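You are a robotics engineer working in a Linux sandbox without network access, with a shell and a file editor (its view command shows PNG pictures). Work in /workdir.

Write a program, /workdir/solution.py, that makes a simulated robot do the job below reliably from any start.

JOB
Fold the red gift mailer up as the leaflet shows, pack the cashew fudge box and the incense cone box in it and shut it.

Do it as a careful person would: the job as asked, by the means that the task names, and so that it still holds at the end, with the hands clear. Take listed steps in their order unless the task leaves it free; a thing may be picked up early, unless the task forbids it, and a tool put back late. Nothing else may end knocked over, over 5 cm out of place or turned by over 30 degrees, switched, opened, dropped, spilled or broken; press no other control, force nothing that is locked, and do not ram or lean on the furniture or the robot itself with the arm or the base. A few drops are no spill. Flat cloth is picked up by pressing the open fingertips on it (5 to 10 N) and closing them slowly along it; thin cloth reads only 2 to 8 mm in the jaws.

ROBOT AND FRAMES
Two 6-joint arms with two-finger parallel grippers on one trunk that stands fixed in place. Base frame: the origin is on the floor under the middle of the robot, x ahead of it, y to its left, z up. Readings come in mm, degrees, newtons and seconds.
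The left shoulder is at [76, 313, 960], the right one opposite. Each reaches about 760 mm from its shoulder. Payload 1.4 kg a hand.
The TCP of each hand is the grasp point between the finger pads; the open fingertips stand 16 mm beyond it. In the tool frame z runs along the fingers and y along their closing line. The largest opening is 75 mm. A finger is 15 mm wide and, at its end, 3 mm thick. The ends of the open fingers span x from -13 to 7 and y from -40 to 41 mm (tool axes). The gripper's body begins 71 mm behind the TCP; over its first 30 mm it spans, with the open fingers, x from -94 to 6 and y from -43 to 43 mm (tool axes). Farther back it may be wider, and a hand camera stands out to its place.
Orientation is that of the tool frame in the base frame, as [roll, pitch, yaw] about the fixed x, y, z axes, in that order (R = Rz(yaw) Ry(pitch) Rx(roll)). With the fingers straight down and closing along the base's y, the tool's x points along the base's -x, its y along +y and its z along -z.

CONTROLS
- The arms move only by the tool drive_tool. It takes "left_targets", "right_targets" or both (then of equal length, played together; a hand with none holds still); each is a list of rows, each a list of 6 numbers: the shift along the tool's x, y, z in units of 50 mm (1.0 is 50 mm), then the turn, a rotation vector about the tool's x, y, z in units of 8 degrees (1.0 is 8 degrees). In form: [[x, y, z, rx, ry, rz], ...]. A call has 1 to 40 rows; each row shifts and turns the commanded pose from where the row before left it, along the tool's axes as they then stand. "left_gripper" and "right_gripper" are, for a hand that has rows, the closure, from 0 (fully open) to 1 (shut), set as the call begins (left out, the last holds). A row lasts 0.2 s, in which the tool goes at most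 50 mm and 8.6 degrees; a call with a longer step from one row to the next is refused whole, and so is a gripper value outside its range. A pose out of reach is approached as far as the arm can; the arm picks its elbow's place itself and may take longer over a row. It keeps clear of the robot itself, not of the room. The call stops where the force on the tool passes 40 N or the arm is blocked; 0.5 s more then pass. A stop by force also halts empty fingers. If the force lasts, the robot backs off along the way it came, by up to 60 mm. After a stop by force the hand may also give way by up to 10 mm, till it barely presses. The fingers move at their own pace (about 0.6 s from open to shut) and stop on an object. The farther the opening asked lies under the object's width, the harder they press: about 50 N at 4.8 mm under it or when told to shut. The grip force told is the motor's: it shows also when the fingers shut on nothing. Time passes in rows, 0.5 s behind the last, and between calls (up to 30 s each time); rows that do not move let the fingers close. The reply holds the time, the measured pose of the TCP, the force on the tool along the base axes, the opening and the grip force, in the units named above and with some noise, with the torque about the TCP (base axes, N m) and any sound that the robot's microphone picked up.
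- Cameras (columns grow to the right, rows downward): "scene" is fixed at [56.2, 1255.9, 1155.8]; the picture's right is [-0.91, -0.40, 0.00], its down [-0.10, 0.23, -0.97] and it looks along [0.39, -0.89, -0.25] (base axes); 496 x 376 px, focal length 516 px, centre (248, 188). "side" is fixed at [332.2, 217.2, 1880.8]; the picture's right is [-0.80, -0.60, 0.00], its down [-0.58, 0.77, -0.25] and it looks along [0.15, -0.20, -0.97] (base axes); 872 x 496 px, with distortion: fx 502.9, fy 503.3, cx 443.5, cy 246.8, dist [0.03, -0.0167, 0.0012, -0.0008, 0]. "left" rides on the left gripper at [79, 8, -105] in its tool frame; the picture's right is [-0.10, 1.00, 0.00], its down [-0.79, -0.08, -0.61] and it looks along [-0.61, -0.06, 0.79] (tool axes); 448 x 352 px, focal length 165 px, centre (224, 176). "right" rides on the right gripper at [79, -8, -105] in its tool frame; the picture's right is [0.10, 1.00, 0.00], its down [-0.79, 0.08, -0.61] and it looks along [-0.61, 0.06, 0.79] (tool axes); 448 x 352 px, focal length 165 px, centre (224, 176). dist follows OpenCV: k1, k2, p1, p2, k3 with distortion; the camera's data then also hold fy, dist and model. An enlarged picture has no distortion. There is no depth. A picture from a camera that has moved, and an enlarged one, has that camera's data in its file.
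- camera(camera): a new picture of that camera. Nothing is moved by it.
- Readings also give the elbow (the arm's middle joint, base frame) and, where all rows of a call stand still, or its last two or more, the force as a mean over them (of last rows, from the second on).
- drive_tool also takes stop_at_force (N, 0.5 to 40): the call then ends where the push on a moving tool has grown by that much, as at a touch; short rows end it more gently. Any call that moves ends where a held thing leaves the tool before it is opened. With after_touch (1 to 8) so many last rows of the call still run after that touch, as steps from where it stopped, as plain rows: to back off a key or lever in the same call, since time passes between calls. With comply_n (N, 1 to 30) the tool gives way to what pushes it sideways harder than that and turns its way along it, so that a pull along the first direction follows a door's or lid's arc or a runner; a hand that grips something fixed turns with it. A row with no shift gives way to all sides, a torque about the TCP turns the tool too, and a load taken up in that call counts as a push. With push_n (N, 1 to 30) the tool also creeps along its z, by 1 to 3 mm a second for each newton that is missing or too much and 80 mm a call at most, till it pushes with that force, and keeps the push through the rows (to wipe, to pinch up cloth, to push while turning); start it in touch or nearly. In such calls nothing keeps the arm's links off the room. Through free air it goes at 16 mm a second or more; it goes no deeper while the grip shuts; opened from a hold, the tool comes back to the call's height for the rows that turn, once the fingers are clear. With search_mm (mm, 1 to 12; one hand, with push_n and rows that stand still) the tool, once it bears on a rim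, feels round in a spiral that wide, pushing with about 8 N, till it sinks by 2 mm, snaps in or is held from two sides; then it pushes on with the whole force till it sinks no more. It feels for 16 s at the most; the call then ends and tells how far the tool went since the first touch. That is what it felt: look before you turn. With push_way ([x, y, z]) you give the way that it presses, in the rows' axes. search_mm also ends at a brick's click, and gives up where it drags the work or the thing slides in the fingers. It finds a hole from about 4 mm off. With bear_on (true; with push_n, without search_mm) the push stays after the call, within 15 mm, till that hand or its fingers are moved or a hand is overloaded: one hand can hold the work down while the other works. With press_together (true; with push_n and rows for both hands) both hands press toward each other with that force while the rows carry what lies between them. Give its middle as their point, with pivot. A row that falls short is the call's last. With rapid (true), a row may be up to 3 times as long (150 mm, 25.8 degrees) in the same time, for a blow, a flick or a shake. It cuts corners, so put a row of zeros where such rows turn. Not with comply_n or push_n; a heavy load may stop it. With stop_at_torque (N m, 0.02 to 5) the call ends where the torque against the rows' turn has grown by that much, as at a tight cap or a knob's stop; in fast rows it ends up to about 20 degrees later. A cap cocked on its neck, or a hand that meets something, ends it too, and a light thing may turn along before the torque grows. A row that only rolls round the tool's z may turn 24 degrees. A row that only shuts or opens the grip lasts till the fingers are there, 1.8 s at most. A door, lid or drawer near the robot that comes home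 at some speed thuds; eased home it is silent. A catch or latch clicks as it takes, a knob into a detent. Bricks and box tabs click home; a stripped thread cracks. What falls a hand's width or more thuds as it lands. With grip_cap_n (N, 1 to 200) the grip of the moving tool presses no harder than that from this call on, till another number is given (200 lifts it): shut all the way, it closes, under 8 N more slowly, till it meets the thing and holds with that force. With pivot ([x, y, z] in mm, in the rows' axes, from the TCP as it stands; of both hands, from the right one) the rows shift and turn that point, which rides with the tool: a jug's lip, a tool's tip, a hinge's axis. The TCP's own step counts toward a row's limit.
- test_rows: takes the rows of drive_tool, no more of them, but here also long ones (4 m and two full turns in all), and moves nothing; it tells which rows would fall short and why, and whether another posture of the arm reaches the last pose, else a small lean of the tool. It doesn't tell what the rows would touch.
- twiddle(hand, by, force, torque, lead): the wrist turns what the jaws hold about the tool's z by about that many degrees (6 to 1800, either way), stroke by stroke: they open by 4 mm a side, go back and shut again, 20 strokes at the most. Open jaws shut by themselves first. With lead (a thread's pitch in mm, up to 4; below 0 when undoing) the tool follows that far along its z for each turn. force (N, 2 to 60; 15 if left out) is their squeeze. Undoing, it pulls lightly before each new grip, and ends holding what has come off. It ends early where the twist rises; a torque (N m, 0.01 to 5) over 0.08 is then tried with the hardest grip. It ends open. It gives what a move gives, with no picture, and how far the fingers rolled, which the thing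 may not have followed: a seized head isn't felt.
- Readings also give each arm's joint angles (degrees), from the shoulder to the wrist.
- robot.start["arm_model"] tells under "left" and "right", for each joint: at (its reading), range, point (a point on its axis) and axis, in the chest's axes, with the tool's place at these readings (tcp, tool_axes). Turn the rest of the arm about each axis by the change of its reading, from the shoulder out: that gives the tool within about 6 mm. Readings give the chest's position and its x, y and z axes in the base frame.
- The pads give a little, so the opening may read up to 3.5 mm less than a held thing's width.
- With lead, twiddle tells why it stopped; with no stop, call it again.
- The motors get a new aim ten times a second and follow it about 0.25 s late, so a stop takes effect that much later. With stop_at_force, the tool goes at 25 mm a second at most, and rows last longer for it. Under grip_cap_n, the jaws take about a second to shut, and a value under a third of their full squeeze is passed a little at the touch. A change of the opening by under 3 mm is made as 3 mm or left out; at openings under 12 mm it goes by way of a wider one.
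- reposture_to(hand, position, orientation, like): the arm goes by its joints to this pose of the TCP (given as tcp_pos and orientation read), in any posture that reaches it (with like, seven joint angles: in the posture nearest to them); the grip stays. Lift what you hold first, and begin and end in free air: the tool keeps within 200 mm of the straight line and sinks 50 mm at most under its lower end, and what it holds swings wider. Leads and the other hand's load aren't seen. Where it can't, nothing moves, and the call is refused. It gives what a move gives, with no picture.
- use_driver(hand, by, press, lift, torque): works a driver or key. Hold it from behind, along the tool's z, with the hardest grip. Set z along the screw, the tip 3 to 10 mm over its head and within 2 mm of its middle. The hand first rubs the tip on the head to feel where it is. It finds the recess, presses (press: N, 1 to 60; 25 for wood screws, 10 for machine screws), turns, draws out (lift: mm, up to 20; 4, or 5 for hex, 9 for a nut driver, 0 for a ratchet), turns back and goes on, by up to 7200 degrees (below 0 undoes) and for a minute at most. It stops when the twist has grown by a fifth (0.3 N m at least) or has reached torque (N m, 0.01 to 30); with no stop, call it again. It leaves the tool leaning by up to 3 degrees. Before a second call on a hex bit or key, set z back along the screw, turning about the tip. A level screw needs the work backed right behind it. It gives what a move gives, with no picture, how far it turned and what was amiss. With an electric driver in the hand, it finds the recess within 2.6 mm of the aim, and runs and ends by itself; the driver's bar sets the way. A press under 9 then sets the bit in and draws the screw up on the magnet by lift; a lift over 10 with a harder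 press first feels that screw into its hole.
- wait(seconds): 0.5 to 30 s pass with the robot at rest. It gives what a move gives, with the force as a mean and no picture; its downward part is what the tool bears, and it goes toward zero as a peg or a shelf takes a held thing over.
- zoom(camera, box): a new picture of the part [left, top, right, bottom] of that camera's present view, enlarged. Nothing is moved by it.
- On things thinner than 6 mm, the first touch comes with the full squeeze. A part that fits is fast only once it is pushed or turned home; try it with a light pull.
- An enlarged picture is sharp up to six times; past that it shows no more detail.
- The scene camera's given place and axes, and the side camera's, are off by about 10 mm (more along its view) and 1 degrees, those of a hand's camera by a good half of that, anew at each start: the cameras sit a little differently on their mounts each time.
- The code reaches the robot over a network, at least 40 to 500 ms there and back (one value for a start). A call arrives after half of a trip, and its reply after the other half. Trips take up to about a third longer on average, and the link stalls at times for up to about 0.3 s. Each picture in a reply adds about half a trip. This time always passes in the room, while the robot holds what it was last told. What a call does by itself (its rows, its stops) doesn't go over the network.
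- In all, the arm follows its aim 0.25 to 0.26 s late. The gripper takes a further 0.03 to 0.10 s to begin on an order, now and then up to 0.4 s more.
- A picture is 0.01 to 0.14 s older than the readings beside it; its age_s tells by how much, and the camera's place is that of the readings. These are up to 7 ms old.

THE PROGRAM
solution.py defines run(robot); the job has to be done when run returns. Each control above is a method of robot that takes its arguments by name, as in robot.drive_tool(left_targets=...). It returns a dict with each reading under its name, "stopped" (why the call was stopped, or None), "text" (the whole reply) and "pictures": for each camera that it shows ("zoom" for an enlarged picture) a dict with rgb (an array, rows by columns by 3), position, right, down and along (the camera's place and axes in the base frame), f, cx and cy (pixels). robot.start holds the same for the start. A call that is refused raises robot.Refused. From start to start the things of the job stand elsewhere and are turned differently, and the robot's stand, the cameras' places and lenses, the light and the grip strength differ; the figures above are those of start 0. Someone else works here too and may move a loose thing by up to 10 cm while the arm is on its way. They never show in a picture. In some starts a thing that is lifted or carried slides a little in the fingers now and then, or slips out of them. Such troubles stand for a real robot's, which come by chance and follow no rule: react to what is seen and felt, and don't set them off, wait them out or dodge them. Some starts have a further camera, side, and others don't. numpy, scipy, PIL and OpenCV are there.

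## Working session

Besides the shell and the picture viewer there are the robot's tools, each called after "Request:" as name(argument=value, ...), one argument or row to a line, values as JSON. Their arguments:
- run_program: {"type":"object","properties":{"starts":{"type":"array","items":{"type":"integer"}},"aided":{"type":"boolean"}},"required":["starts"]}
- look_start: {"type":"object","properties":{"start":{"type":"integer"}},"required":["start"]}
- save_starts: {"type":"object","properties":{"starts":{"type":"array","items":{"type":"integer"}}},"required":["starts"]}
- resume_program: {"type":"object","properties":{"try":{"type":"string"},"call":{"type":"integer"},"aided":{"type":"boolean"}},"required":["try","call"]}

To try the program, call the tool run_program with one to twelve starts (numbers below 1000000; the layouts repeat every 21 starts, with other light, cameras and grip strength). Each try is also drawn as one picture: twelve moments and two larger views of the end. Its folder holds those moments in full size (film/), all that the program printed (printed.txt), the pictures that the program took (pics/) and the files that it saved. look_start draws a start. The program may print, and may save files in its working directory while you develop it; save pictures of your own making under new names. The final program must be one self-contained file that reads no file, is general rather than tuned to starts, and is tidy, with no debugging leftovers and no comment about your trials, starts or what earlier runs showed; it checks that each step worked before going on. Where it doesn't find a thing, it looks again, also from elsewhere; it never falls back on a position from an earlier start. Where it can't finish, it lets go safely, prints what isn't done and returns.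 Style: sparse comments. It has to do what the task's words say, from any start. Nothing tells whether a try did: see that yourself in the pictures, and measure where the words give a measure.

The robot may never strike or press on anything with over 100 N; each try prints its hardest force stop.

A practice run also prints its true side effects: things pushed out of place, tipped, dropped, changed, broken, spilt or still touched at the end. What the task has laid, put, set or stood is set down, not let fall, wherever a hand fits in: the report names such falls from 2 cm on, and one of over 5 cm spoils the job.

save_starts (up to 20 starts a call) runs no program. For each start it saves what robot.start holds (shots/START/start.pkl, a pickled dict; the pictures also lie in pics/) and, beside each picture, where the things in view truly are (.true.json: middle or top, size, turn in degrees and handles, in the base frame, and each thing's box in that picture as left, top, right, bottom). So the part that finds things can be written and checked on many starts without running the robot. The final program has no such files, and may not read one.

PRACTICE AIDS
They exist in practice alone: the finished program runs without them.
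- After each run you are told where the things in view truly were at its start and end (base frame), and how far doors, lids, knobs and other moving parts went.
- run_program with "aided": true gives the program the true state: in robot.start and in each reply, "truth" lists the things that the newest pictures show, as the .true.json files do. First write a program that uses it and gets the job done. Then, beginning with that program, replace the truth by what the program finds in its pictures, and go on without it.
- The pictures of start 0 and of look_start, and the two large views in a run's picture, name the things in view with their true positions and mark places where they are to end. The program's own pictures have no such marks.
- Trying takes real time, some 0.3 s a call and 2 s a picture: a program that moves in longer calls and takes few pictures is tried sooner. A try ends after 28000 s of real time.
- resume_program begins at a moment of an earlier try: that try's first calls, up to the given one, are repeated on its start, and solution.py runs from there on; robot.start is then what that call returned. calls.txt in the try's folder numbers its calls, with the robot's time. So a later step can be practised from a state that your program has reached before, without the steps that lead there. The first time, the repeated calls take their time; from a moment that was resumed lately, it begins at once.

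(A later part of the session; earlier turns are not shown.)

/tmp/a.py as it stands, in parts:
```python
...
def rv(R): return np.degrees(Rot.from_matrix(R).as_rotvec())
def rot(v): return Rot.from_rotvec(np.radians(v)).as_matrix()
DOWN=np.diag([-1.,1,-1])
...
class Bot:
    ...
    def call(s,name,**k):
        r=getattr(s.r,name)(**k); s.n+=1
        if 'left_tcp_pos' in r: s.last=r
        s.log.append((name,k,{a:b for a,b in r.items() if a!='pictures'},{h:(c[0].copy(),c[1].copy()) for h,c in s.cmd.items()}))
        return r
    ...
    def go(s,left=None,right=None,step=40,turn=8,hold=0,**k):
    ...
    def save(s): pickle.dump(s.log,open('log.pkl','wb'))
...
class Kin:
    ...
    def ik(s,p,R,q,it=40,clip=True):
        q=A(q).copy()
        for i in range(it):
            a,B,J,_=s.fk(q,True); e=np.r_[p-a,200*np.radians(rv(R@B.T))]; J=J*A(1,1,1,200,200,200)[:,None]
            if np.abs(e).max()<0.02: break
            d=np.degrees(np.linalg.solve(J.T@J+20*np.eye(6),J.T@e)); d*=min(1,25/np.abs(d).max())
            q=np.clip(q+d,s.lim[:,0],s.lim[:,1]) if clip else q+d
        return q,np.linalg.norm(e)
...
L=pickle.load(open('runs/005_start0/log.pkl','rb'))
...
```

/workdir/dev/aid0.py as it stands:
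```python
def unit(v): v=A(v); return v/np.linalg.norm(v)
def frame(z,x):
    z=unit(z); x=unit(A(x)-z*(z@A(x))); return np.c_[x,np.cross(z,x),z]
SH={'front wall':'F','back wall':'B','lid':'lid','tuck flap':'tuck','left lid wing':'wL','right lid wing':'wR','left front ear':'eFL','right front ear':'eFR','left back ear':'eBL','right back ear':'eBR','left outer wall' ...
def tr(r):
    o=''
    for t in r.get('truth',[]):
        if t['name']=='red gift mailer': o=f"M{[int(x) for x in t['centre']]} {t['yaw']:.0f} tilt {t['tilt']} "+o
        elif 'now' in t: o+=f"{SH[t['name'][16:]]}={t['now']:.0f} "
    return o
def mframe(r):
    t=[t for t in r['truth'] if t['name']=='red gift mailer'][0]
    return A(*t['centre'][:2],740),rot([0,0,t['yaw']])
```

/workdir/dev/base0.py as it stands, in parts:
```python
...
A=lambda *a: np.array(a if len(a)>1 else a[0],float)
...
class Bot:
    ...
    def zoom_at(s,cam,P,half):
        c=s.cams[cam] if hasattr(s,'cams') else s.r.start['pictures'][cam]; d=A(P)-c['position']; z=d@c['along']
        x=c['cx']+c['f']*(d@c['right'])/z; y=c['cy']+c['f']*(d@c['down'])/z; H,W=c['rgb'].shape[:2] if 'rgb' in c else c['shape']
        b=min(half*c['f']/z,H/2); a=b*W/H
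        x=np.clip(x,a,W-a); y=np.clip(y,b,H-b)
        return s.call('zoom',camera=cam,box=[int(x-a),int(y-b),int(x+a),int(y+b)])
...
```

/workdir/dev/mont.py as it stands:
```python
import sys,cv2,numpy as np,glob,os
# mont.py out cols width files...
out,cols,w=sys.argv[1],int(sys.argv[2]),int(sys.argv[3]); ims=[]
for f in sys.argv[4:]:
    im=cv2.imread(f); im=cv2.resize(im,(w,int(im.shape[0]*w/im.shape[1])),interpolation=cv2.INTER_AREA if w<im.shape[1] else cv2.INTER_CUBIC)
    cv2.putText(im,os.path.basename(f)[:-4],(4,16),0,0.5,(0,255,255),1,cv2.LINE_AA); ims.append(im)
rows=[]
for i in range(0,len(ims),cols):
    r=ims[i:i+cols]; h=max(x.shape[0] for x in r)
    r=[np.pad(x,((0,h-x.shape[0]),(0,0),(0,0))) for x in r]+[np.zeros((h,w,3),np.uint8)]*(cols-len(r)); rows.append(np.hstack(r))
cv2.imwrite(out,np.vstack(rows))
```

```bash
cd /workdir; cut -c1-100 runs/006_start1002/printed.txt | head -12; python3 dev/mont.py /tmp/m.png 2 500 runs/006_start1002/pics/*zoom.png runs/006_start1002/pics/0[1-9]*left.png
```

```text
2 r cmd [50. -0. 20.] at [52.  -0.8 28.5] F [0.3 0.1 1.8] M[409, 59, 741] -99 tilt 0 oR=0 iL=0 tR=0 
3 r cmd [50. -0. 10.] at [47.4  3.1 21.4] F [-0.8 -0.6  1.5] M[409, 59, 741] -99 tilt 0 oR=0 iL=0 B=
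4 r cmd [50. -0.  5.] at [46.2  4.  18.5] F [-0.5  0.3  3.1] M[409, 59, 741] -99 tilt 0 oR=0 iL=0 B=
5 r cmd [50. -0.  0.] at [45.3  4.1 13.3] F [-0.4  0.1  2.6] M[409, 59, 741] -99 tilt 0 oR=0 iL=0 B=
6 r cmd [50. -0. -5.] at [44.4  4.5 10.3] F [0.4 0.3 3.7] M[409, 59, 741] -99 tilt 0 oR=0 iL=0 B=-0 
7 r cmd [ 50.  -0. -10.] at [44.7  4.9  9.9] F [ 1.  -0.7  5.4] M[409, 59, 741] -99 tilt 0 oR=0 iL=0
8 r cmd [ 50.  -0. -15.] at [44.5  4.4  9.4] F [ 2.3 -1.4  8.3] M[409, 59, 741] -99 tilt 0 oR=0 iL=0
9 r cmd [ 50.  -0. -20.] at [44.8  4.8  8.9] F [ 3.3 -2.6 10.5] M[409, 59, 741] -99 tilt 0 oR=0 iL=0
10 l cmd [-270.    0.   20.] at [-273.8   -1.6   30.5] F [-1.1  0.6  1.4] M[409, 59, 741] -99 tilt 0
11 l cmd [-270.    0.   10.] at [-275.5    2.9   22.8] F [-0.7 -0.   2.1] M[409, 59, 741] -99 tilt 0
12 l cmd [-270.    0.    5.] at [-275.8    3.8   17.2] F [0.1 0.9 2.2] M[409, 59, 741] -99 tilt 0 iL
13 l cmd [-270.    0.    0.] at [-275.7    3.7   12.1] F [-0.7 -0.3  1.7] M[409, 59, 741] -99 tilt 0
```

View /tmp/m.png

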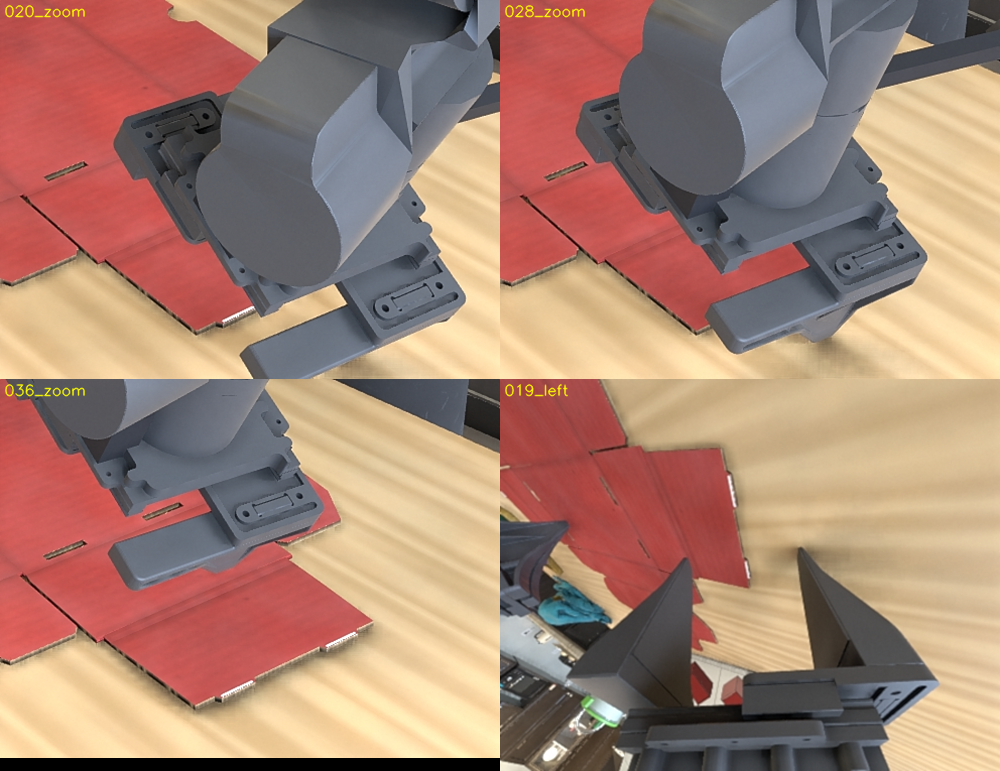

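```bash
cd /workdir; cat dev/base0.py dev/aid0.py - > solution.py <<'E'
def run(robot):
    b=Bot(robot); c,Q=mframe(robot.start)
    M=lambda u,v,h: c+Q@A(u,v,h)
    b.zoom_at('side',M(0,80,0),270)
    for u,v in ((-170,0),(170,0),(-100,-80),(100,-80),(0,-60),(-110,110),(110,110),(-90,230),(90,230),(0,100),(0,250)):
        b.zoom_at('side',M(u,v,0),100)
E
```

```text
(no output)
```

Request:
run_program(
  starts=[14],
  aided=true,
)

```text
start 14: the program ran to its end; ended at 3 s after 12 calls; force stops 0; side effects: none; picture: runs/007_start14/film.png
truly, at the start (base frame, mm): red gift mailer middle [395.0, 202.0, 741.0], turned 0.0 degrees; cashew fudge box middle [389.0, -85.0, 753.0], turned 72.0 degrees; red gift mailer inside top [395.0, 206.0, 743.0], turned 0.0 degrees; incense cone box middle [300.0, -59.0, 752.0], turned 77.0 degrees; gold gift tray middle [346.0, -72.0, 746.0], turned 74.0 degrees; red gift mailer left lid wing middle [280.0, 388.0, 741.0], turned to 0.0 degrees (shut 90.0, open 0.0); red gift mailer front wall middle [395.0, 109.0, 741.0], turned to 0.0 degrees (shut 90.0, open 0.0); red gift mailer left front ear middle [267.0, 111.0, 741.0], turned to -0.0 degrees (shut 90.0, open 0.0); red gift mailer tuck flap middle [396.0, 474.0, 741.0], turned to -0.0 degrees (shut 90.0, open 0.0); red gift mailer lid middle [396.0, 387.0, 741.0], turned to 0.0 degrees (shut 90.0, open 0.0); red gift mailer left back ear middle [268.0, 294.0, 741.0], turned to 0.0 degrees (shut 90.0, open 0.0); red gift mailer right front ear middle [522.0, 110.0, 741.0], turned to -0.0 degrees (shut 90.0, open 0.0); red gift mailer left outer wall middle [260.0, 203.0, 741.0], turned to -0.0 degrees (shut 90.0, open 0.0); red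 gift mailer left wall top middle [225.0, 203.0, 741.0], turned to -0.0 degrees (shut 90.0, open 0.0); red gift mailer back wall middle [395.0, 295.0, 741.0], turned to -0.0 degrees (shut 90.0, open 0.0); red gift mailer left inner wall middle [191.0, 203.0, 741.0], turned to -0.0 degrees (shut 90.0, open 0.0)
truly, at the end (base frame, mm): red gift mailer middle [395.0, 202.0, 741.0], turned 0.0 degrees; cashew fudge box middle [389.0, -85.0, 753.0], turned 72.0 degrees; red gift mailer inside top [395.0, 206.0, 743.0], turned 0.0 degrees; incense cone box middle [300.0, -59.0, 752.0], turned 77.0 degrees; gold gift tray middle [346.0, -72.0, 746.0], turned 74.0 degrees; red gift mailer left lid wing middle [280.0, 388.0, 741.0], turned to 0.0 degrees (shut 90.0, open 0.0); red gift mailer front wall middle [395.0, 109.0, 741.0], turned to 0.0 degrees (shut 90.0, open 0.0); red gift mailer left front ear middle [267.0, 111.0, 741.0], turned to -0.0 degrees (shut 90.0, open 0.0); red gift mailer tuck flap middle [396.0, 474.0, 741.0], turned to -0.0 degrees (shut 90.0, open 0.0); red gift mailer lid middle [396.0, 387.0, 741.0], turned to 0.0 degrees (shut 90.0, open 0.0); red gift mailer left back ear middle [268.0, 294.0, 741.0], turned to 0.0 degrees (shut 90.0, open 0.0); red gift mailer right front ear middle [522.0, 110.0, 741.0], turned to -0.0 degrees (shut 90.0, open 0.0); red gift mailer left outer wall middle [260.0, 203.0, 741.0], turned to -0.0 degrees (shut 90.0, open 0.0); red gift mailer left wall top middle [225.0, 203.0, 741.0], turned to -0.0 degrees (shut 90.0, open 0.0); red gift mailer back wall middle [395.0, 295.0, 741.0], turned to -0.0 degrees (shut 90.0, open 0.0); red gift mailer left inner wall middle [191.0, 203.0, 741.0], turned to -0.0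 degrees (shut 90.0, open 0.0)
truly, parts that move: red gift mailer left lid wing turns from 90 (shut) to 0 (open) degrees: 0 at the start, 0 to 0 on the way, 0 at the end; red gift mailer front wall turns from 90 (shut) to 0 (open) degrees: 0 at the start, 0 to 0 on the way, 0 at the end; red gift mailer left front ear turns from 90 (shut) to 0 (open) degrees: -0 at the start, -0 to -0 on the way, -0 at the end; red gift mailer tuck flap turns from 90 (shut) to 0 (open) degrees: -0 at the start, -0 to -0 on the way, -0 at the end; red gift mailer lid turns from 90 (shut) to 0 (open) degrees: 0 at the start, 0 to 0 on the way, 0 at the end; red gift mailer left back ear turns from 90 (shut) to 0 (open) degrees: 0 at the start, 0 to 0 on the way, 0 at the end; red gift mailer right front ear turns from 90 (shut) to 0 (open) degrees: -0 at the start, -0 to -0 on the way, -0 at the end; red gift mailer left outer wall turns from 90 (shut) to 0 (open) degrees: -0 at the start, -0 to -0 on the way, -0 at the end
```

```bash
cd /workdir; cat dev/base0.py - > /tmp/a.py <<'E'
import json,glob
R=sorted(glob.glob('runs/*_start14'))[-1]+'/pics/'
c=A(395,202,743);Q=rot([0,0,-0.2])
S=3
U,V=np.meshgrid(np.arange(-260,260,1/S),np.arange(330,-150,-1/S))
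P=c+np.stack([U,V,0*U],-1)@Q.T
can=np.zeros(U.shape+(3,),np.uint8)
for f in sorted(glob.glob(R+'*zoom.json')):
    j=json.load(open(f)); im=cv2.imread(f[:-4]+'png'); d=P-j['position']; z=d@j['along']
    x=j['cx']+j['f']*(d@j['right'])/z-.5; y=j['cy']+j['f']*(d@j['down'])/z-.5
    m=(x>2)&(x<im.shape[1]-3)&(y>2)&(y<im.shape[0]-3)
    can[m]=cv2.remap(im,x.astype('f'),y.astype('f'),cv2.INTER_CUBIC)[m]
cv2.imwrite('/tmp/m.png',can)
E
python3 /tmp/a.py
```

```text
(no output)
```

View /tmp/m.png

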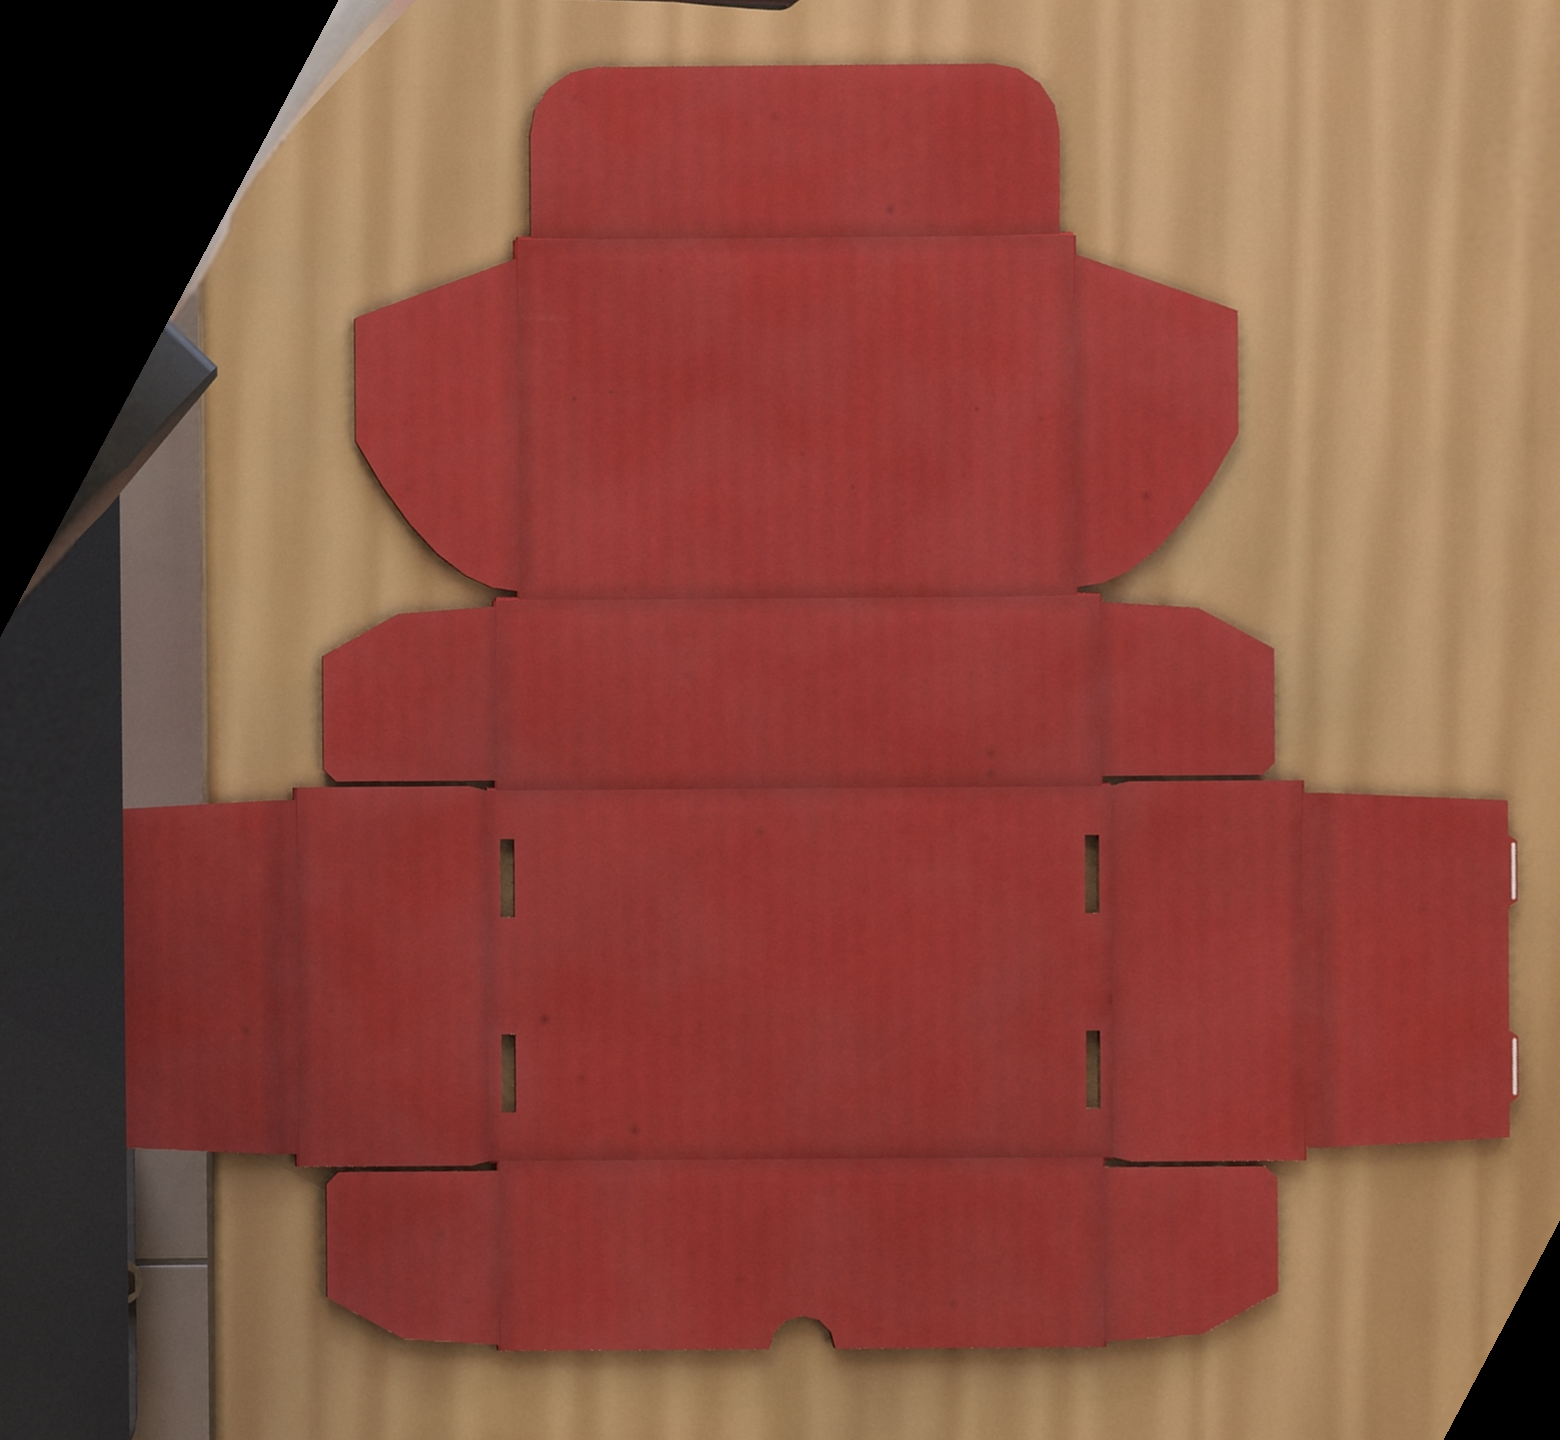

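```bash
cd /workdir; cat dev/base0.py dev/aid0.py - > /tmp/a.py <<'E'
import json,glob,collections
from scipy.optimize import least_squares
np.set_printoptions(precision=2)
D=[]
for s in range(20):
    T={}
    for f in glob.glob(f'shots/{s}/pics/*.true.json'):
        for t in json.load(open(f))['things']: T[t['name']]=t
    D.append(T)
keys={}
obs=[]
for s,T in enumerate(D):
    for n,t in T.items():
        if 'now' in t:
            k=SH[n[16:]]; sg=-1 if k[-1]=='L' else 1 if k[-1]=='R' else 0; kk=k[:-1] if sg else k
            for w in('pivot','centre'):
                obs.append((s,keys.setdefault((kk,w),len(keys)),sg,A(t[w][:2])))
def res(x):
    P=x[:60].reshape(20,3);L=x[60:].reshape(-1,2);r=[P[s,:2]-D[s]['red gift mailer']['centre'][:2] for s in range(20)]
    for s,k,sg,o in obs:
        a=np.radians(P[s,2]);r.append(P[s,:2]+np.array([[np.cos(a),-np.sin(a)],[np.sin(a),np.cos(a)]])@(L[k]*[sg,1])-o)
    return np.r_[np.concatenate(r),1e-5*x[60:]]
x=least_squares(res,np.r_[np.concatenate([[*T['red gift mailer']['centre'][:2],T['red gift mailer']['yaw']] for T in D]),np.ones(2*len(keys))]).x
for k,i in sorted(keys.items()): print(k,x[60+2*i:62+2*i])
pickle.dump(x[:60].reshape(20,3),open('dev/poses.pkl','wb')); print(x[45:48])
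E
python3 /tmp/a.py
cat dev/base0.py dev/kin0.py dev/aid0.py - > solution.py <<'E'
def run(robot):
    b=Bot(robot); c,Q=mframe(robot.start)
    M=lambda u,v,h: c+Q@A(u,v,h)
    rg=np.random.default_rng(1)
    for h in ('left','right'):
        K=Kin(robot.start['arm_model'][h]); home=b.cmd[h]; n=0
        sg=1 if h=='left' else -1
        while n<36:
            P=M(rg.uniform(-130,130),rg.uniform(-50,130),rg.uniform(70,200))
            az=np.degrees(np.arctan2(P[1]-300*sg,P[0]-60))
            R=rot([0,0,az])@rot([0,-rg.uniform(-15,45),0])@rot([rg.uniform(-35,35),0,0])@DOWN@rot([0,0,rg.uniform(-105,105)])
            q,e=K.ik(P,R,[-sg*az,40,70,60,90,0])
            if e>0.1: continue
            n+=1
            b.go(**{h:[(P,R)],h+'_gripper':n%2},hold=2)
            b.call('camera',camera=h)
        b.go(**{h:[home]})
    b.save()
E
```

```text
('B', 'centre') [-0.   93.21]
('B', 'pivot') [ 0.   61.62]
('F', 'centre') [ -0.   -92.77]
('F', 'pivot') [  0.   -61.39]
('eB', 'centre') [127.41  91.78]
('eB', 'pivot') [99.85 93.68]
('eF', 'centre') [127.46 -91.71]
('eF', 'pivot') [ 99.97 -93.67]
('i', 'centre') [204.2    0.01]
('i', 'pivot') [173.18   0.13]
('lid', 'centre') [ -0.   184.61]
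('lid', 'pivot') [ -0.   124.65]
('o', 'centre') [135.     0.06]
('o', 'pivot') [103.29   0.07]
('t', 'centre') [169.88  -0.  ]
('t', 'pivot') [166.23   0.03]
('tuck', 'centre') [ -0.   272.17]
('tuck', 'pivot') [  0.   244.09]
('w', 'centre') [115.49 185.44]
('w', 'pivot') [ 92.02 182.89]
[408.72  58.95 -98.62]
```

Request:
run_program(
  starts=[15,1002,36],
  aided=true,
)

```text
start 15: the program ran to its end; ended at 179 s after 146 calls; force stops 0; side effects: none; picture: runs/008_start15/film.png
truly, at the start (base frame, mm): red gift mailer middle [409.0, 59.0, 741.0], turned -99.0 degrees; cashew fudge box middle [378.0, -343.0, 753.0], turned -124.0 degrees; red gift mailer inside top [413.0, 58.0, 743.0], turned -99.0 degrees; incense cone box middle [456.0, -393.0, 752.0], turned -119.0 degrees; red gift mailer left inner wall middle [439.0, 261.0, 741.0], turned to 0.0 degrees (shut 90.0, open 0.0); red gift mailer left front ear middle [337.0, 199.0, 741.0], turned to -0.0 degrees (shut 90.0, open 0.0); red gift mailer left wall top middle [434.0, 227.0, 741.0], turned to 0.0 degrees (shut 90.0, open 0.0); red gift mailer left outer wall middle [429.0, 192.0, 741.0], turned to 0.0 degrees (shut 90.0, open 0.0); gold gift tray middle [416.0, -367.0, 746.0], turned -122.0 degrees; red gift mailer left back ear middle [519.0, 171.0, 741.0], turned to 0.0 degrees (shut 90.0, open 0.0); red gift mailer front wall middle [317.0, 73.0, 741.0], turned to 0.0 degrees (shut 90.0, open 0.0)
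truly, at the end (base frame, mm): red gift mailer middle [427.0, 54.0, 742.0], turned -96.0 degrees; cashew fudge box middle [378.0, -343.0, 753.0], turned -124.0 degrees; red gift mailer inside top [431.0, 53.0, 743.0], turned -96.0 degrees; incense cone box middle [456.0, -393.0, 752.0], turned -119.0 degrees; red gift mailer front wall middle [334.0, 64.0, 742.0], turned to -0.0 degrees (shut 90.0, open 0.0); red gift mailer right front ear middle [321.0, -63.0, 742.0], turned to 0.0 degrees (shut 90.0, open 0.0); red gift mailer right outer wall middle [411.0, -81.0, 742.0], turned to -0.0 degrees (shut 90.0, open 0.0); red gift mailer left front ear middle [350.0, 190.0, 742.0], turned to 0.0 degrees (shut 90.0, open 0.0); red gift mailer right wall top middle [407.0, -115.0, 742.0], turned to 0.0 degrees (shut 90.0, open 0.0); red gift mailer left outer wall middle [442.0, 188.0, 742.0], turned to -0.0 degrees (shut 90.0, open 0.0); red gift mailer back wall middle [519.0, 43.0, 742.0], turned to 0.0 degrees (shut 90.0, open 0.0); red gift mailer right inner wall middle [404.0, -149.0, 742.0], turned to 0.0 degrees (shut 90.0, open 0.0); red gift mailer right back ear middle [503.0, -83.0, 742.0], turned to 0.0 degrees (shut 90.0, open 0.0); red gift mailer left wall top middle [446.0, 222.0, 742.0], turned to 0.0 degrees (shut 90.0, open 0.0); red gift mailer left back ear middle [532.0, 170.0, 742.0], turned to 0.0 degrees (shut 90.0, open 0.0); red gift mailer left inner wall middle [450.0, 256.0, 742.0], turned to 0.0 degrees (shut 90.0, open 0.0)
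truly, parts that move: red gift mailer left inner wall turns from 90 (shut) to 0 (open) degrees: 0 at the start, 0 to 0 on the way, 0 at the end; red gift mailer left front ear turns from 90 (shut) to 0 (open) degrees: -0 at the start, -0 to -0 on the way, 0 at the end; red gift mailer left wall top turns from 90 (shut) to 0 (open) degrees: 0 at the start, 0 to 0 on the way, 0 at the end; red gift mailer left outer wall turns from 90 (shut) to 0 (open) degrees: 0 at the start, 0 to 0 on the way, -0 at the end; red gift mailer left back ear turns from 90 (shut) to 0 (open) degrees: 0 at the start, 0 to 0 on the way, 0 at the end; red gift mailer front wall turns from 90 (shut) to 0 (open) degrees: 0 at the start, 0 to 0 on the way, -0 at the end; red gift mailer back wall turns from 90 (shut) to 0 (open) degrees: -0 at the start, -0 to -0 on the way, 0 at the end; red gift mailer lid turns from 90 (shut) to 0 (open) degrees: -0 at the start, -0 to -0 on the way, 0 at the end
STOP stopped in row 9 (right hand): the arm was blocked (hand on the other arm); the commanded pose is now the measured one
STOP stopped in row 4 (left hand): the arm was blocked (arm near the other arm); the commanded pose is now the measured one
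STOP stopped in row 7 (left hand): the arm was blocked (arm near the other arm); the commanded pose is now the measured one
STOP stopped in row 6 (left hand): the arm was blocked (arm near the other arm); the commanded pose is now the measured one
STOP stopped in row 4 (left hand): the arm was blocked (arm near the other arm); the commanded pose is now the measured one

start 1002: the program ran to its end; ended at 188 s after 146 calls; force stops 0; side effects: none; picture: runs/008_start1002/film.png
truly, at the start (base frame, mm): red gift mailer middle [409.0, 59.0, 741.0], turned -99.0 degrees; cashew fudge box middle [378.0, -343.0, 753.0], turned -124.0 degrees; red gift mailer inside top [413.0, 58.0, 743.0], turned -99.0 degrees; incense cone box middle [456.0, -393.0, 752.0], turned -119.0 degrees; red gift mailer left inner wall middle [439.0, 261.0, 741.0], turned to 0.0 degrees (shut 90.0, open 0.0); red gift mailer left front ear middle [337.0, 199.0, 741.0], turned to -0.0 degrees (shut 90.0, open 0.0); red gift mailer left wall top middle [434.0, 227.0, 741.0], turned to 0.0 degrees (shut 90.0, open 0.0); red gift mailer left outer wall middle [429.0, 192.0, 741.0], turned to 0.0 degrees (shut 90.0, open 0.0); gold gift tray middle [416.0, -367.0, 746.0], turned -122.0 degrees; red gift mailer left back ear middle [519.0, 171.0, 741.0], turned to 0.0 degrees (shut 90.0, open 0.0); red gift mailer front wall middle [317.0, 73.0, 741.0], turned to 0.0 degrees (shut 90.0, open 0.0)
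truly, at the end (base frame, mm): red gift mailer middle [409.0, 59.0, 741.0], turned -99.0 degrees; cashew fudge box middle [378.0, -343.0, 753.0], turned -124.0 degrees; red gift mailer inside top [413.0, 58.0, 743.0], turned -99.0 degrees; incense cone box middle [456.0, -393.0, 752.0], turned -119.0 degrees; gold gift tray middle [416.0, -367.0, 746.0], turned -122.0 degrees; red gift mailer right inner wall middle [378.0, -143.0, 741.0], turned to 0.0 degrees (shut 90.0, open 0.0); red gift mailer right wall top middle [383.0, -109.0, 741.0], turned to 0.0 degrees (shut 90.0, open 0.0); red gift mailer right outer wall middle [388.0, -74.0, 741.0], turned to 0.0 degrees (shut 90.0, open 0.0); red gift mailer right front ear middle [299.0, -53.0, 741.0], turned to -0.0 degrees (shut 90.0, open 0.0); red gift mailer right back ear middle [480.0, -81.0, 741.0], turned to 0.0 degrees (shut 90.0, open 0.0); red gift mailer right lid wing middle [575.0, -83.0, 741.0], turned to 0.0 degrees (shut 90.0, open 0.0); red gift mailer front wall middle [317.0, 73.0, 741.0], turned to 0.0 degrees (shut 90.0, open 0.0); red gift mailer back wall middle [501.0, 45.0, 741.0], turned to -0.0 degrees (shut 90.0, open 0.0); teal t-shirt middle [661.0, -452.0, 772.0], its own corners (two of the hem, then the upper outer ends) [[665.0, -531.0, 741.0], [657.0, -459.0, 741.0], [759.0, -403.0, 741.0], [584.0, -507.0, 741.0]], the middle of its top edge [683.0, -368.0, 745.0], 20% lying open; red gift mailer lid middle [591.0, 31.0, 741.0], turned to -0.0 degrees (shut 90.0, open 0.0); red gift mailer left outer wall middle [429.0, 192.0, 741.0], turned to 0.0 degrees (shut 90.0, open 0.0)
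truly, parts that move: red gift mailer left inner wall turns from 90 (shut) to 0 (open) degrees: 0 at the start, 0 to 0 on the way, 0 at the end; red gift mailer left front ear turns from 90 (shut) to 0 (open) degrees: -0 at the start, -0 to -0 on the way, -0 at the end; red gift mailer left wall top turns from 90 (shut) to 0 (open) degrees: 0 at the start, 0 to 0 on the way, 0 at the end; red gift mailer left outer wall turns from 90 (shut) to 0 (open) degrees: 0 at the start, 0 to 0 on the way, 0 at the end; red gift mailer left back ear turns from 90 (shut) to 0 (open) degrees: 0 at the start, 0 to 0 on the way, 0 at the end; red gift mailer front wall turns from 90 (shut) to 0 (open) degrees: 0 at the start, 0 to 0 on the way, 0 at the end; red gift mailer back wall turns from 90 (shut) to 0 (open) degrees: -0 at the start, -0 to -0 on the way, -0 at the end; red gift mailer lid turns from 90 (shut) to 0 (open) degrees: -0 at the start, -0 to -0 on the way, -0 at the end

start 36: the program ran to its end; ended at 220 s after 146 calls; force stops 1, the hardest at 90 N; side effects: none; picture: runs/008_start36/film.png
truly, at the start (base frame, mm): red gift mailer middle [409.0, 59.0, 741.0], turned -99.0 degrees; cashew fudge box middle [378.0, -343.0, 753.0], turned -124.0 degrees; red gift mailer inside top [413.0, 58.0, 743.0], turned -99.0 degrees; incense cone box middle [456.0, -393.0, 752.0], turned -119.0 degrees; red gift mailer left inner wall middle [439.0, 261.0, 741.0], turned to 0.0 degrees (shut 90.0, open 0.0); red gift mailer left wall top middle [434.0, 227.0, 741.0], turned to 0.0 degrees (shut 90.0, open 0.0); red gift mailer left front ear middle [337.0, 199.0, 741.0], turned to -0.0 degrees (shut 90.0, open 0.0); red gift mailer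 left outer wall middle [429.0, 193.0, 741.0], turned to 0.0 degrees (shut 90.0, open 0.0); gold gift tray middle [416.0, -367.0, 746.0], turned -122.0 degrees; red gift mailer left back ear middle [519.0, 171.0, 741.0], turned to 0.0 degrees (shut 90.0, open 0.0); red gift mailer front wall middle [317.0, 73.0, 741.0], turned to 0.0 degrees (shut 90.0, open 0.0); red gift mailer left lid wing middle [609.0, 145.0, 741.0], turned to 0.0 degrees (shut 90.0, open 0.0)
truly, at the end (base frame, mm): red gift mailer middle [409.0, 59.0, 742.0], turned -99.0 degrees; cashew fudge box middle [378.0, -343.0, 753.0], turned -124.0 degrees; red gift mailer inside top [413.0, 58.0, 743.0], turned -99.0 degrees; incense cone box middle [456.0, -393.0, 752.0], turned -119.0 degrees; red gift mailer right outer wall middle [389.0, -75.0, 742.0], turned to 0.0 degrees (shut 90.0, open 0.0); red gift mailer right wall top middle [384.0, -109.0, 742.0], turned to -0.0 degrees (shut 90.0, open 0.0); red gift mailer right front ear middle [300.0, -53.0, 742.0], turned to 0.0 degrees (shut 90.0, open 0.0); red gift mailer right back ear middle [481.0, -81.0, 742.0], turned to 0.0 degrees (shut 90.0, open 0.0); red gift mailer front wall middle [318.0, 73.0, 742.0], turned to -0.0 degrees (shut 90.0, open 0.0); red gift mailer back wall middle [501.0, 45.0, 742.0], turned to -0.0 degrees (shut 90.0, open 0.0); red gift mailer right inner wall middle [379.0, -143.0, 742.0], turned to -0.0 degrees (shut 90.0, open 0.0); red gift mailer right lid wing middle [575.0, -83.0, 742.0], turned to 0.0 degrees (shut 90.0, open 0.0); red gift mailer lid middle [592.0, 32.0, 741.0], turned to 0.0 degrees (shut 90.0, open 0.0); red gift mailer left outer wall middle [429.0, 192.0, 742.0], turned to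 0.0 degrees (shut 90.0, open 0.0); red gift mailer left front ear middle [338.0, 199.0, 742.0], turned to 0.0 degrees (shut 90.0, open 0.0); red gift mailer left back ear middle [519.0, 171.0, 742.0], turned to 0.0 degrees (shut 90.0, open 0.0)
truly, parts that move: red gift mailer left inner wall turns from 90 (shut) to 0 (open) degrees: 0 at the start, 0 to 0 on the way, 0 at the end; red gift mailer left wall top turns from 90 (shut) to 0 (open) degrees: 0 at the start, 0 to 0 on the way, 0 at the end; red gift mailer left front ear turns from 90 (shut) to 0 (open) degrees: -0 at the start, -0 to -0 on the way, 0 at the end; red gift mailer left outer wall turns from 90 (shut) to 0 (open) degrees: 0 at the start, 0 to 0 on the way, 0 at the end; red gift mailer left back ear turns from 90 (shut) to 0 (open) degrees: 0 at the start, 0 to 0 on the way, 0 at the end; red gift mailer front wall turns from 90 (shut) to 0 (open) degrees: 0 at the start, 0 to 0 on the way, -0 at the end; red gift mailer left lid wing turns from 90 (shut) to 0 (open) degrees: 0 at the start, 0 to 0 on the way, 0 at the end; red gift mailer back wall turns from 90 (shut) to 0 (open) degrees: -0 at the start, -0 to -0 on the way, -0 at the end
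STOP stopped in row 7 (left hand): the force on the tool passed its limit at 90 N (the readings are from after the stop); the commanded pose is now the measured one
STOP stopped in row 6 (left hand): the arm was blocked (arm near the other arm); the commanded pose is now the measured one
STOP stopped in row 5 (left hand): the arm was blocked (arm near the other arm); the commanded pose is now the measured one
```

```bash
cd /workdir; cat > dev/model0.py <<'E'
TH=3.0
def _panels():
    def sym(half): return half+[(-u,v) for u,v in half[::-1]]
    P={'base':(None,(0,0),(1,0),sym([(103.2,-61.5),(103.2,61.5)])),
       'F':('base',(0,-61.5),(-1,0),sym([(3,-114.5),(8,-118),(10.5,-124.5),(100.5,-124.5),(100.5,-61.5)])),
       'B':('base',(0,61.5),(1,0),sym([(100.5,61.5),(100.5,124.6)])),
       'lid':('B',(0,124.6),(1,0),sym([(92.8,124.6),(92.8,244.2)])),
       'tuck':('lid',(0,244.1),(1,0),sym([(87.8,244.2),(87.8,279),(86.2,287.4),(81.4,294.4),(74.4,299.2),(66,300.8)]))}
    ear=[(100.5,65.3),(154,65.3),(157.8,69),(157.8,106.3),(133,120.3),(100.5,122.3)]
    wing=[(92.8,127.6),(100.2,128.3),(109.5,131.9),(118.5,138.7),(128.5,149.3),(138.6,164.1),(146.3,177.8),(146.3,218.3),(92.8,237.3)]
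    for n,s in(('L',-1),('R',1)):
        m=lambda pts,t=1:[(s*u,t*v) for u,v in pts]
        P['eF'+n]=('F',(s*99.9,0),(0,-s),m(ear,-1)); P['eB'+n]=('B',(s*99.9,0),(0,-s),m(ear))
        P['o'+n]=('base',(s*103.2,0),(0,-s),m([(103.2,-62),(166.3,-63),(166.3,63),(103.2,62)]))
        P['t'+n]=('o'+n,(s*166.3,0),(0,-s),m([(166.3,-59),(173.2,-58.7),(173.2,58.7),(166.3,59)]))
        P['i'+n]=('t'+n,(s*173.2,0),(0,-s),m([(173.2,-58.7),(234.8,-56),(234.8,56),(173.2,58.7)]))
        P['w'+n]=('lid',(s*92,0),(0,-s),m(wing))
    out={}
    for k,(par,piv,ax,poly) in P.items():
        poly=A(poly)
        if cv2.contourArea(poly.astype('f'),True)<0: poly=poly[::-1]
        out[k]=(par,A(*piv,0),A(*ax,0),np.c_[poly,np.zeros(len(poly))])
    return out
PANELS=_panels()
def outline(step=4):
    pts=[];nrm=[];own=[]
    for k,(_,_,_,poly) in PANELS.items():
        for a,b in zip(poly,np.roll(poly,-1,0)):
            L=np.linalg.norm(b-a); t=(b-a)/L; n=A(t[1],-t[0],0); m=max(1,int(L/step))
            for i in range(m):
                p=a+(b-a)*(i+.5)/m; o=p+1.0*n
                if any(cv2.pointPolygonTest(Q[3][:,:2].astype('f'),(o[0],o[1]),False)>=0 for Q in PANELS.values()): continue
                if k[0]=='i' and abs(n[0])>.9 and 18<abs(p[1])<46: continue
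                pts.append(p);nrm.append(n);own.append(k)
    return A(pts),A(nrm),np.array(own)
OP,ON,OK_=outline()
def redness(rgb):
    x=rgb.astype('f'); r,g,b=x[...,0],x[...,1],x[...,2]
    return (r-1.6*g+0.6*np.minimum(b,g))/(r+g+b+30)
def camRT(c): return A(c['position']),Rot.from_matrix(np.c_[c['right'],c['down'],c['along']]).as_matrix()
def proj(c,p,R,P):
    d=(P-p)@R; z=np.maximum(d[...,2:],1e-3); return d[...,:2]/z*c['f']+[c['cx']-.5,c['cy']-.5]
def samp(im,xy): return cv2.remap(im,xy[...,0].astype('f'),xy[...,1].astype('f'),cv2.INTER_LINEAR,borderMode=cv2.BORDER_REPLICATE)
def fit_flat(c,rgb,P,N,p,R,dbg=None):
    from scipy.optimize import least_squares
    red=redness(rgb); G=rgb[...,1].astype('f'); H,W=red.shape; p0,R0=p,R
    lin=rgb.astype('f')@np.float32([1,-1.6,.6])
    for rad in (24,20,14,10,6,4,3,3):
        x=proj(c,p,R,P); t=proj(c,p,R,P+np.cross([0,0,1],N))-x; n=np.c_[t[:,1],-t[:,0]]; n/=np.linalg.norm(n,axis=1)[:,None]+1e-9
        n*=np.sign(((proj(c,p,R,P+N)-x)*n).sum(1))[:,None]
        s=np.arange(-rad-3,rad+3.01,.5); X=x[:,None]+s[None,:,None]*n[:,None]
        r=samp(red,X); g=samp(G,X); l=samp(lin,X)
        sc=(l[:,5:-7]-l[:,7:-5])*((r[:,2:-10]>.2)&(r[:,10:-2]<.12)&(g[:,12:]>1.3*g[:,:-12])&(g[:,12:]>70)&(X[:,6:-6,0]>3)&(X[:,6:-6,0]<W-4)&(X[:,6:-6,1]>3)&(X[:,6:-6,1]<H-4))
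        k=(sc*(1-.5*(s[6:-6]/rad)**2)).argmax(1); I=np.arange(len(k)); ok=sc[I,k]>3
        w=np.stack([np.maximum(l[I,k+5+j]-l[I,k+7+j],0)**2 for j in range(-3,4)],1); off=s[k+6]+.5*(w@np.arange(-3,4))/(w.sum(1)+1e-9)
        y=(x+off[:,None]*n)[ok]; nn=n[ok]; PP=P[ok]
        def res(d):
            q=p+d[:3];Q=rot(d[3:])@R
            return np.r_[((proj(c,q,Q,PP)-y)*nn).sum(1)/(rad/8),(q-p0)/20,rv(Q@R0.T)/5]
        o=least_squares(res,np.zeros(6),loss='cauchy',max_nfev=12); d=o.x; p=p+d[:3]; R=rot(d[3:])@R
    e=np.abs(o.fun[:-6])*rad/8
    if dbg:
        im=cv2.resize(rgb[...,::-1],None,fx=2,fy=2)
        for a,g in zip(proj(c,p,R,P),ok):
            if np.abs(a).max()<5000: cv2.circle(im,(int(2*a[0]+1),int(2*a[1]+1)),1,(0,255,0) if g else (255,0,0),-1)
        cv2.imwrite(dbg,im)
    return p,R,int((e<1).sum()),np.median(e) if len(e) else 9,np.sqrt(np.diag(np.linalg.pinv(o.jac.T@o.jac)))
E
cat dev/base0.py dev/kin0.py dev/model0.py - > /tmp/a.py <<'E'
import json,glob,sys
np.set_printoptions(precision=1)
st=pickle.load(open('shots/1002/start.pkl','rb'))
Q=rot([0,0,-98.62]); P=A(408.72,58.95,743)+OP@Q.T; N=ON@Q.T
for run in ('runs/008_start1002','runs/008_start36'):
  L=pickle.load(open(run+'/log.pkl','rb'))
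  fs=[f for f in sorted(glob.glob(run+'/pics/*.json')) if '000_' not in f]
  out=[]
  for (n,k,r,cm),f in zip(L[::2],fs):
    h='left' if 'left_targets' in k else 'right'
    c=json.load(open(f)); rgb=cv2.imread(f[:-4]+'png')[...,::-1]; p0,R0=camRT(c)
    p,R,n,e,sd=fit_flat(c,rgb,P,N,p0,R0,'/tmp/d_'+f.split('/')[-1][:3]+'.png' if '1002' in run else None)
    if '1002' in run and len(out)%3==0: print(f[-14:],n,round(e,2),p-p0,rv(R@R0.T),sd)
    out.append((h,r,p0,R0,p,R,n,e,sd,cm[h]))
  pickle.dump(out,open(run+'/cal.pkl','wb'))
E
time python3 /tmp/a.py
```

```text
/002_left.json 203 0.1 [12.4 -4.7 -6.1] [ 1.7 -3.   0. ] [0.3 0.4 0.2 0.1 0.  0.1]
/010_left.json 218 0.11 [  0.  -15.   -6.9] [ 0.4 -2.4 -1.4] [0.8 0.7 0.9 0.2 0.1 0.1]
/017_left.json 273 0.11 [  5.8 -13.2  -0.2] [ 0.6 -2.8 -0.6] [0.4 0.3 0.4 0.1 0.  0.1]
/025_left.json 226 0.11 [12.4 -6.9 -4.6] [ 1.1 -3.1 -0.3] [0.5 0.6 0.6 0.1 0.  0.1]
/032_left.json 304 0.11 [  8.6  -3.8 -13.6] [ 0.7 -2.9 -1.4] [0.2 0.2 0.2 0.  0.  0. ]
/040_left.json 136 0.06 [  9.1 -12.9  -8.4] [ 1.  -3.3 -0.8] [0.4 0.7 0.5 0.2 0.1 0.1]
/047_left.json 124 0.08 [-13.5 -14.8  -6.3] [-0.7 -2.5 -1.6] [0.9 0.9 0.9 0.1 0.3 0.1]
/055_left.json 80 0.06 [ -0.8 -16.6 -10.7] [-0.3 -3.2 -1.3] [1.9 1.5 2.1 0.4 0.4 0.1]
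/062_left.json 172 0.07 [  6.3 -15.9  -5.7] [ 0.6 -3.1 -1.2] [0.5 0.4 0.3 0.1 0.1 0.1]
/071_left.json 185 0.1 [ -5.3 -16.4  -5.9] [ 0.1 -2.2 -1.3] [0.5 0.5 0.2 0.1 0.1 0.1]
/078_left.json 114 0.1 [ -3.2 -17.5  -7.1] [ 0.1 -1.6 -1.8] [3.1 1.8 0.4 0.4 0.6 0.1]
/085_left.json 168 0.08 [ -9.9 -13.3 -14.6] [ 0.7 -1.6 -1.7] [0.8 0.4 0.2 0.1 0.2 0. ]
093_right.json 120 0.08 [ 4.4 -2.5 12.3] [-4.5  3.5  1.4] [1.1 1.2 1.6 0.2 0.2 0.1]
100_right.json 147 0.06 [ 0.3 -3.9  2.7] [-4.  4.  1.] [0.7 0.8 0.7 0.1 0.1 0.1]
107_right.json 0 9 [0. 0. 0.] [0. 0. 0.] [20. 20. 20.  5.  5.  5.]
114_right.json 2 0.0 [-3.4 -0.9 -0.6] [-0.3  1.   0.2] [16.1 15.6 19.8  3.3  3.5  4.9]
121_right.json 0 9 [0. 0. 0.] [0. 0. 0.] [20. 20. 20.  5.  5.  5.]
128_right.json 141 0.1 [10.5  2.8 -7. ] [-2.4  2.5 -2.6] [0.9 1.4 1.6 0.3 0.2 0.1]
135_right.json 159 0.11 [ 7.1  0.1 -4.5] [-3.   2.8 -3.1] [0.4 0.3 0.6 0.1 0.1 0.1]
142_right.json 238 0.14 [ 8.7  1.  -5.8] [-2.9  2.8 -2.4] [0.6 0.4 0.5 0.1 0.1 0.1]
148_right.json 29 0.07 [ 5.2  0.1 -5.2] [-2.1  2.3 -3.2] [4.5 3.6 3.8 1.  0.8 0.4]
155_right.json 207 0.12 [ 8.8  1.4 -3.1] [-2.7  2.9 -2.9] [0.8 0.7 0.6 0.1 0.1 0.1]
161_right.json 111 0.12 [2.  5.  4.4] [-2.9  3.  -3.1] [9.  3.2 5.5 0.4 0.3 0.7]
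168_right.json 194 0.11 [ 8.3  1.  -1.9] [-3.1  3.1 -2.8] [0.7 0.8 0.6 0.1 0.1 0.1]
real	0m13.660s
user	0m13.558s
sys	0m0.192s
```

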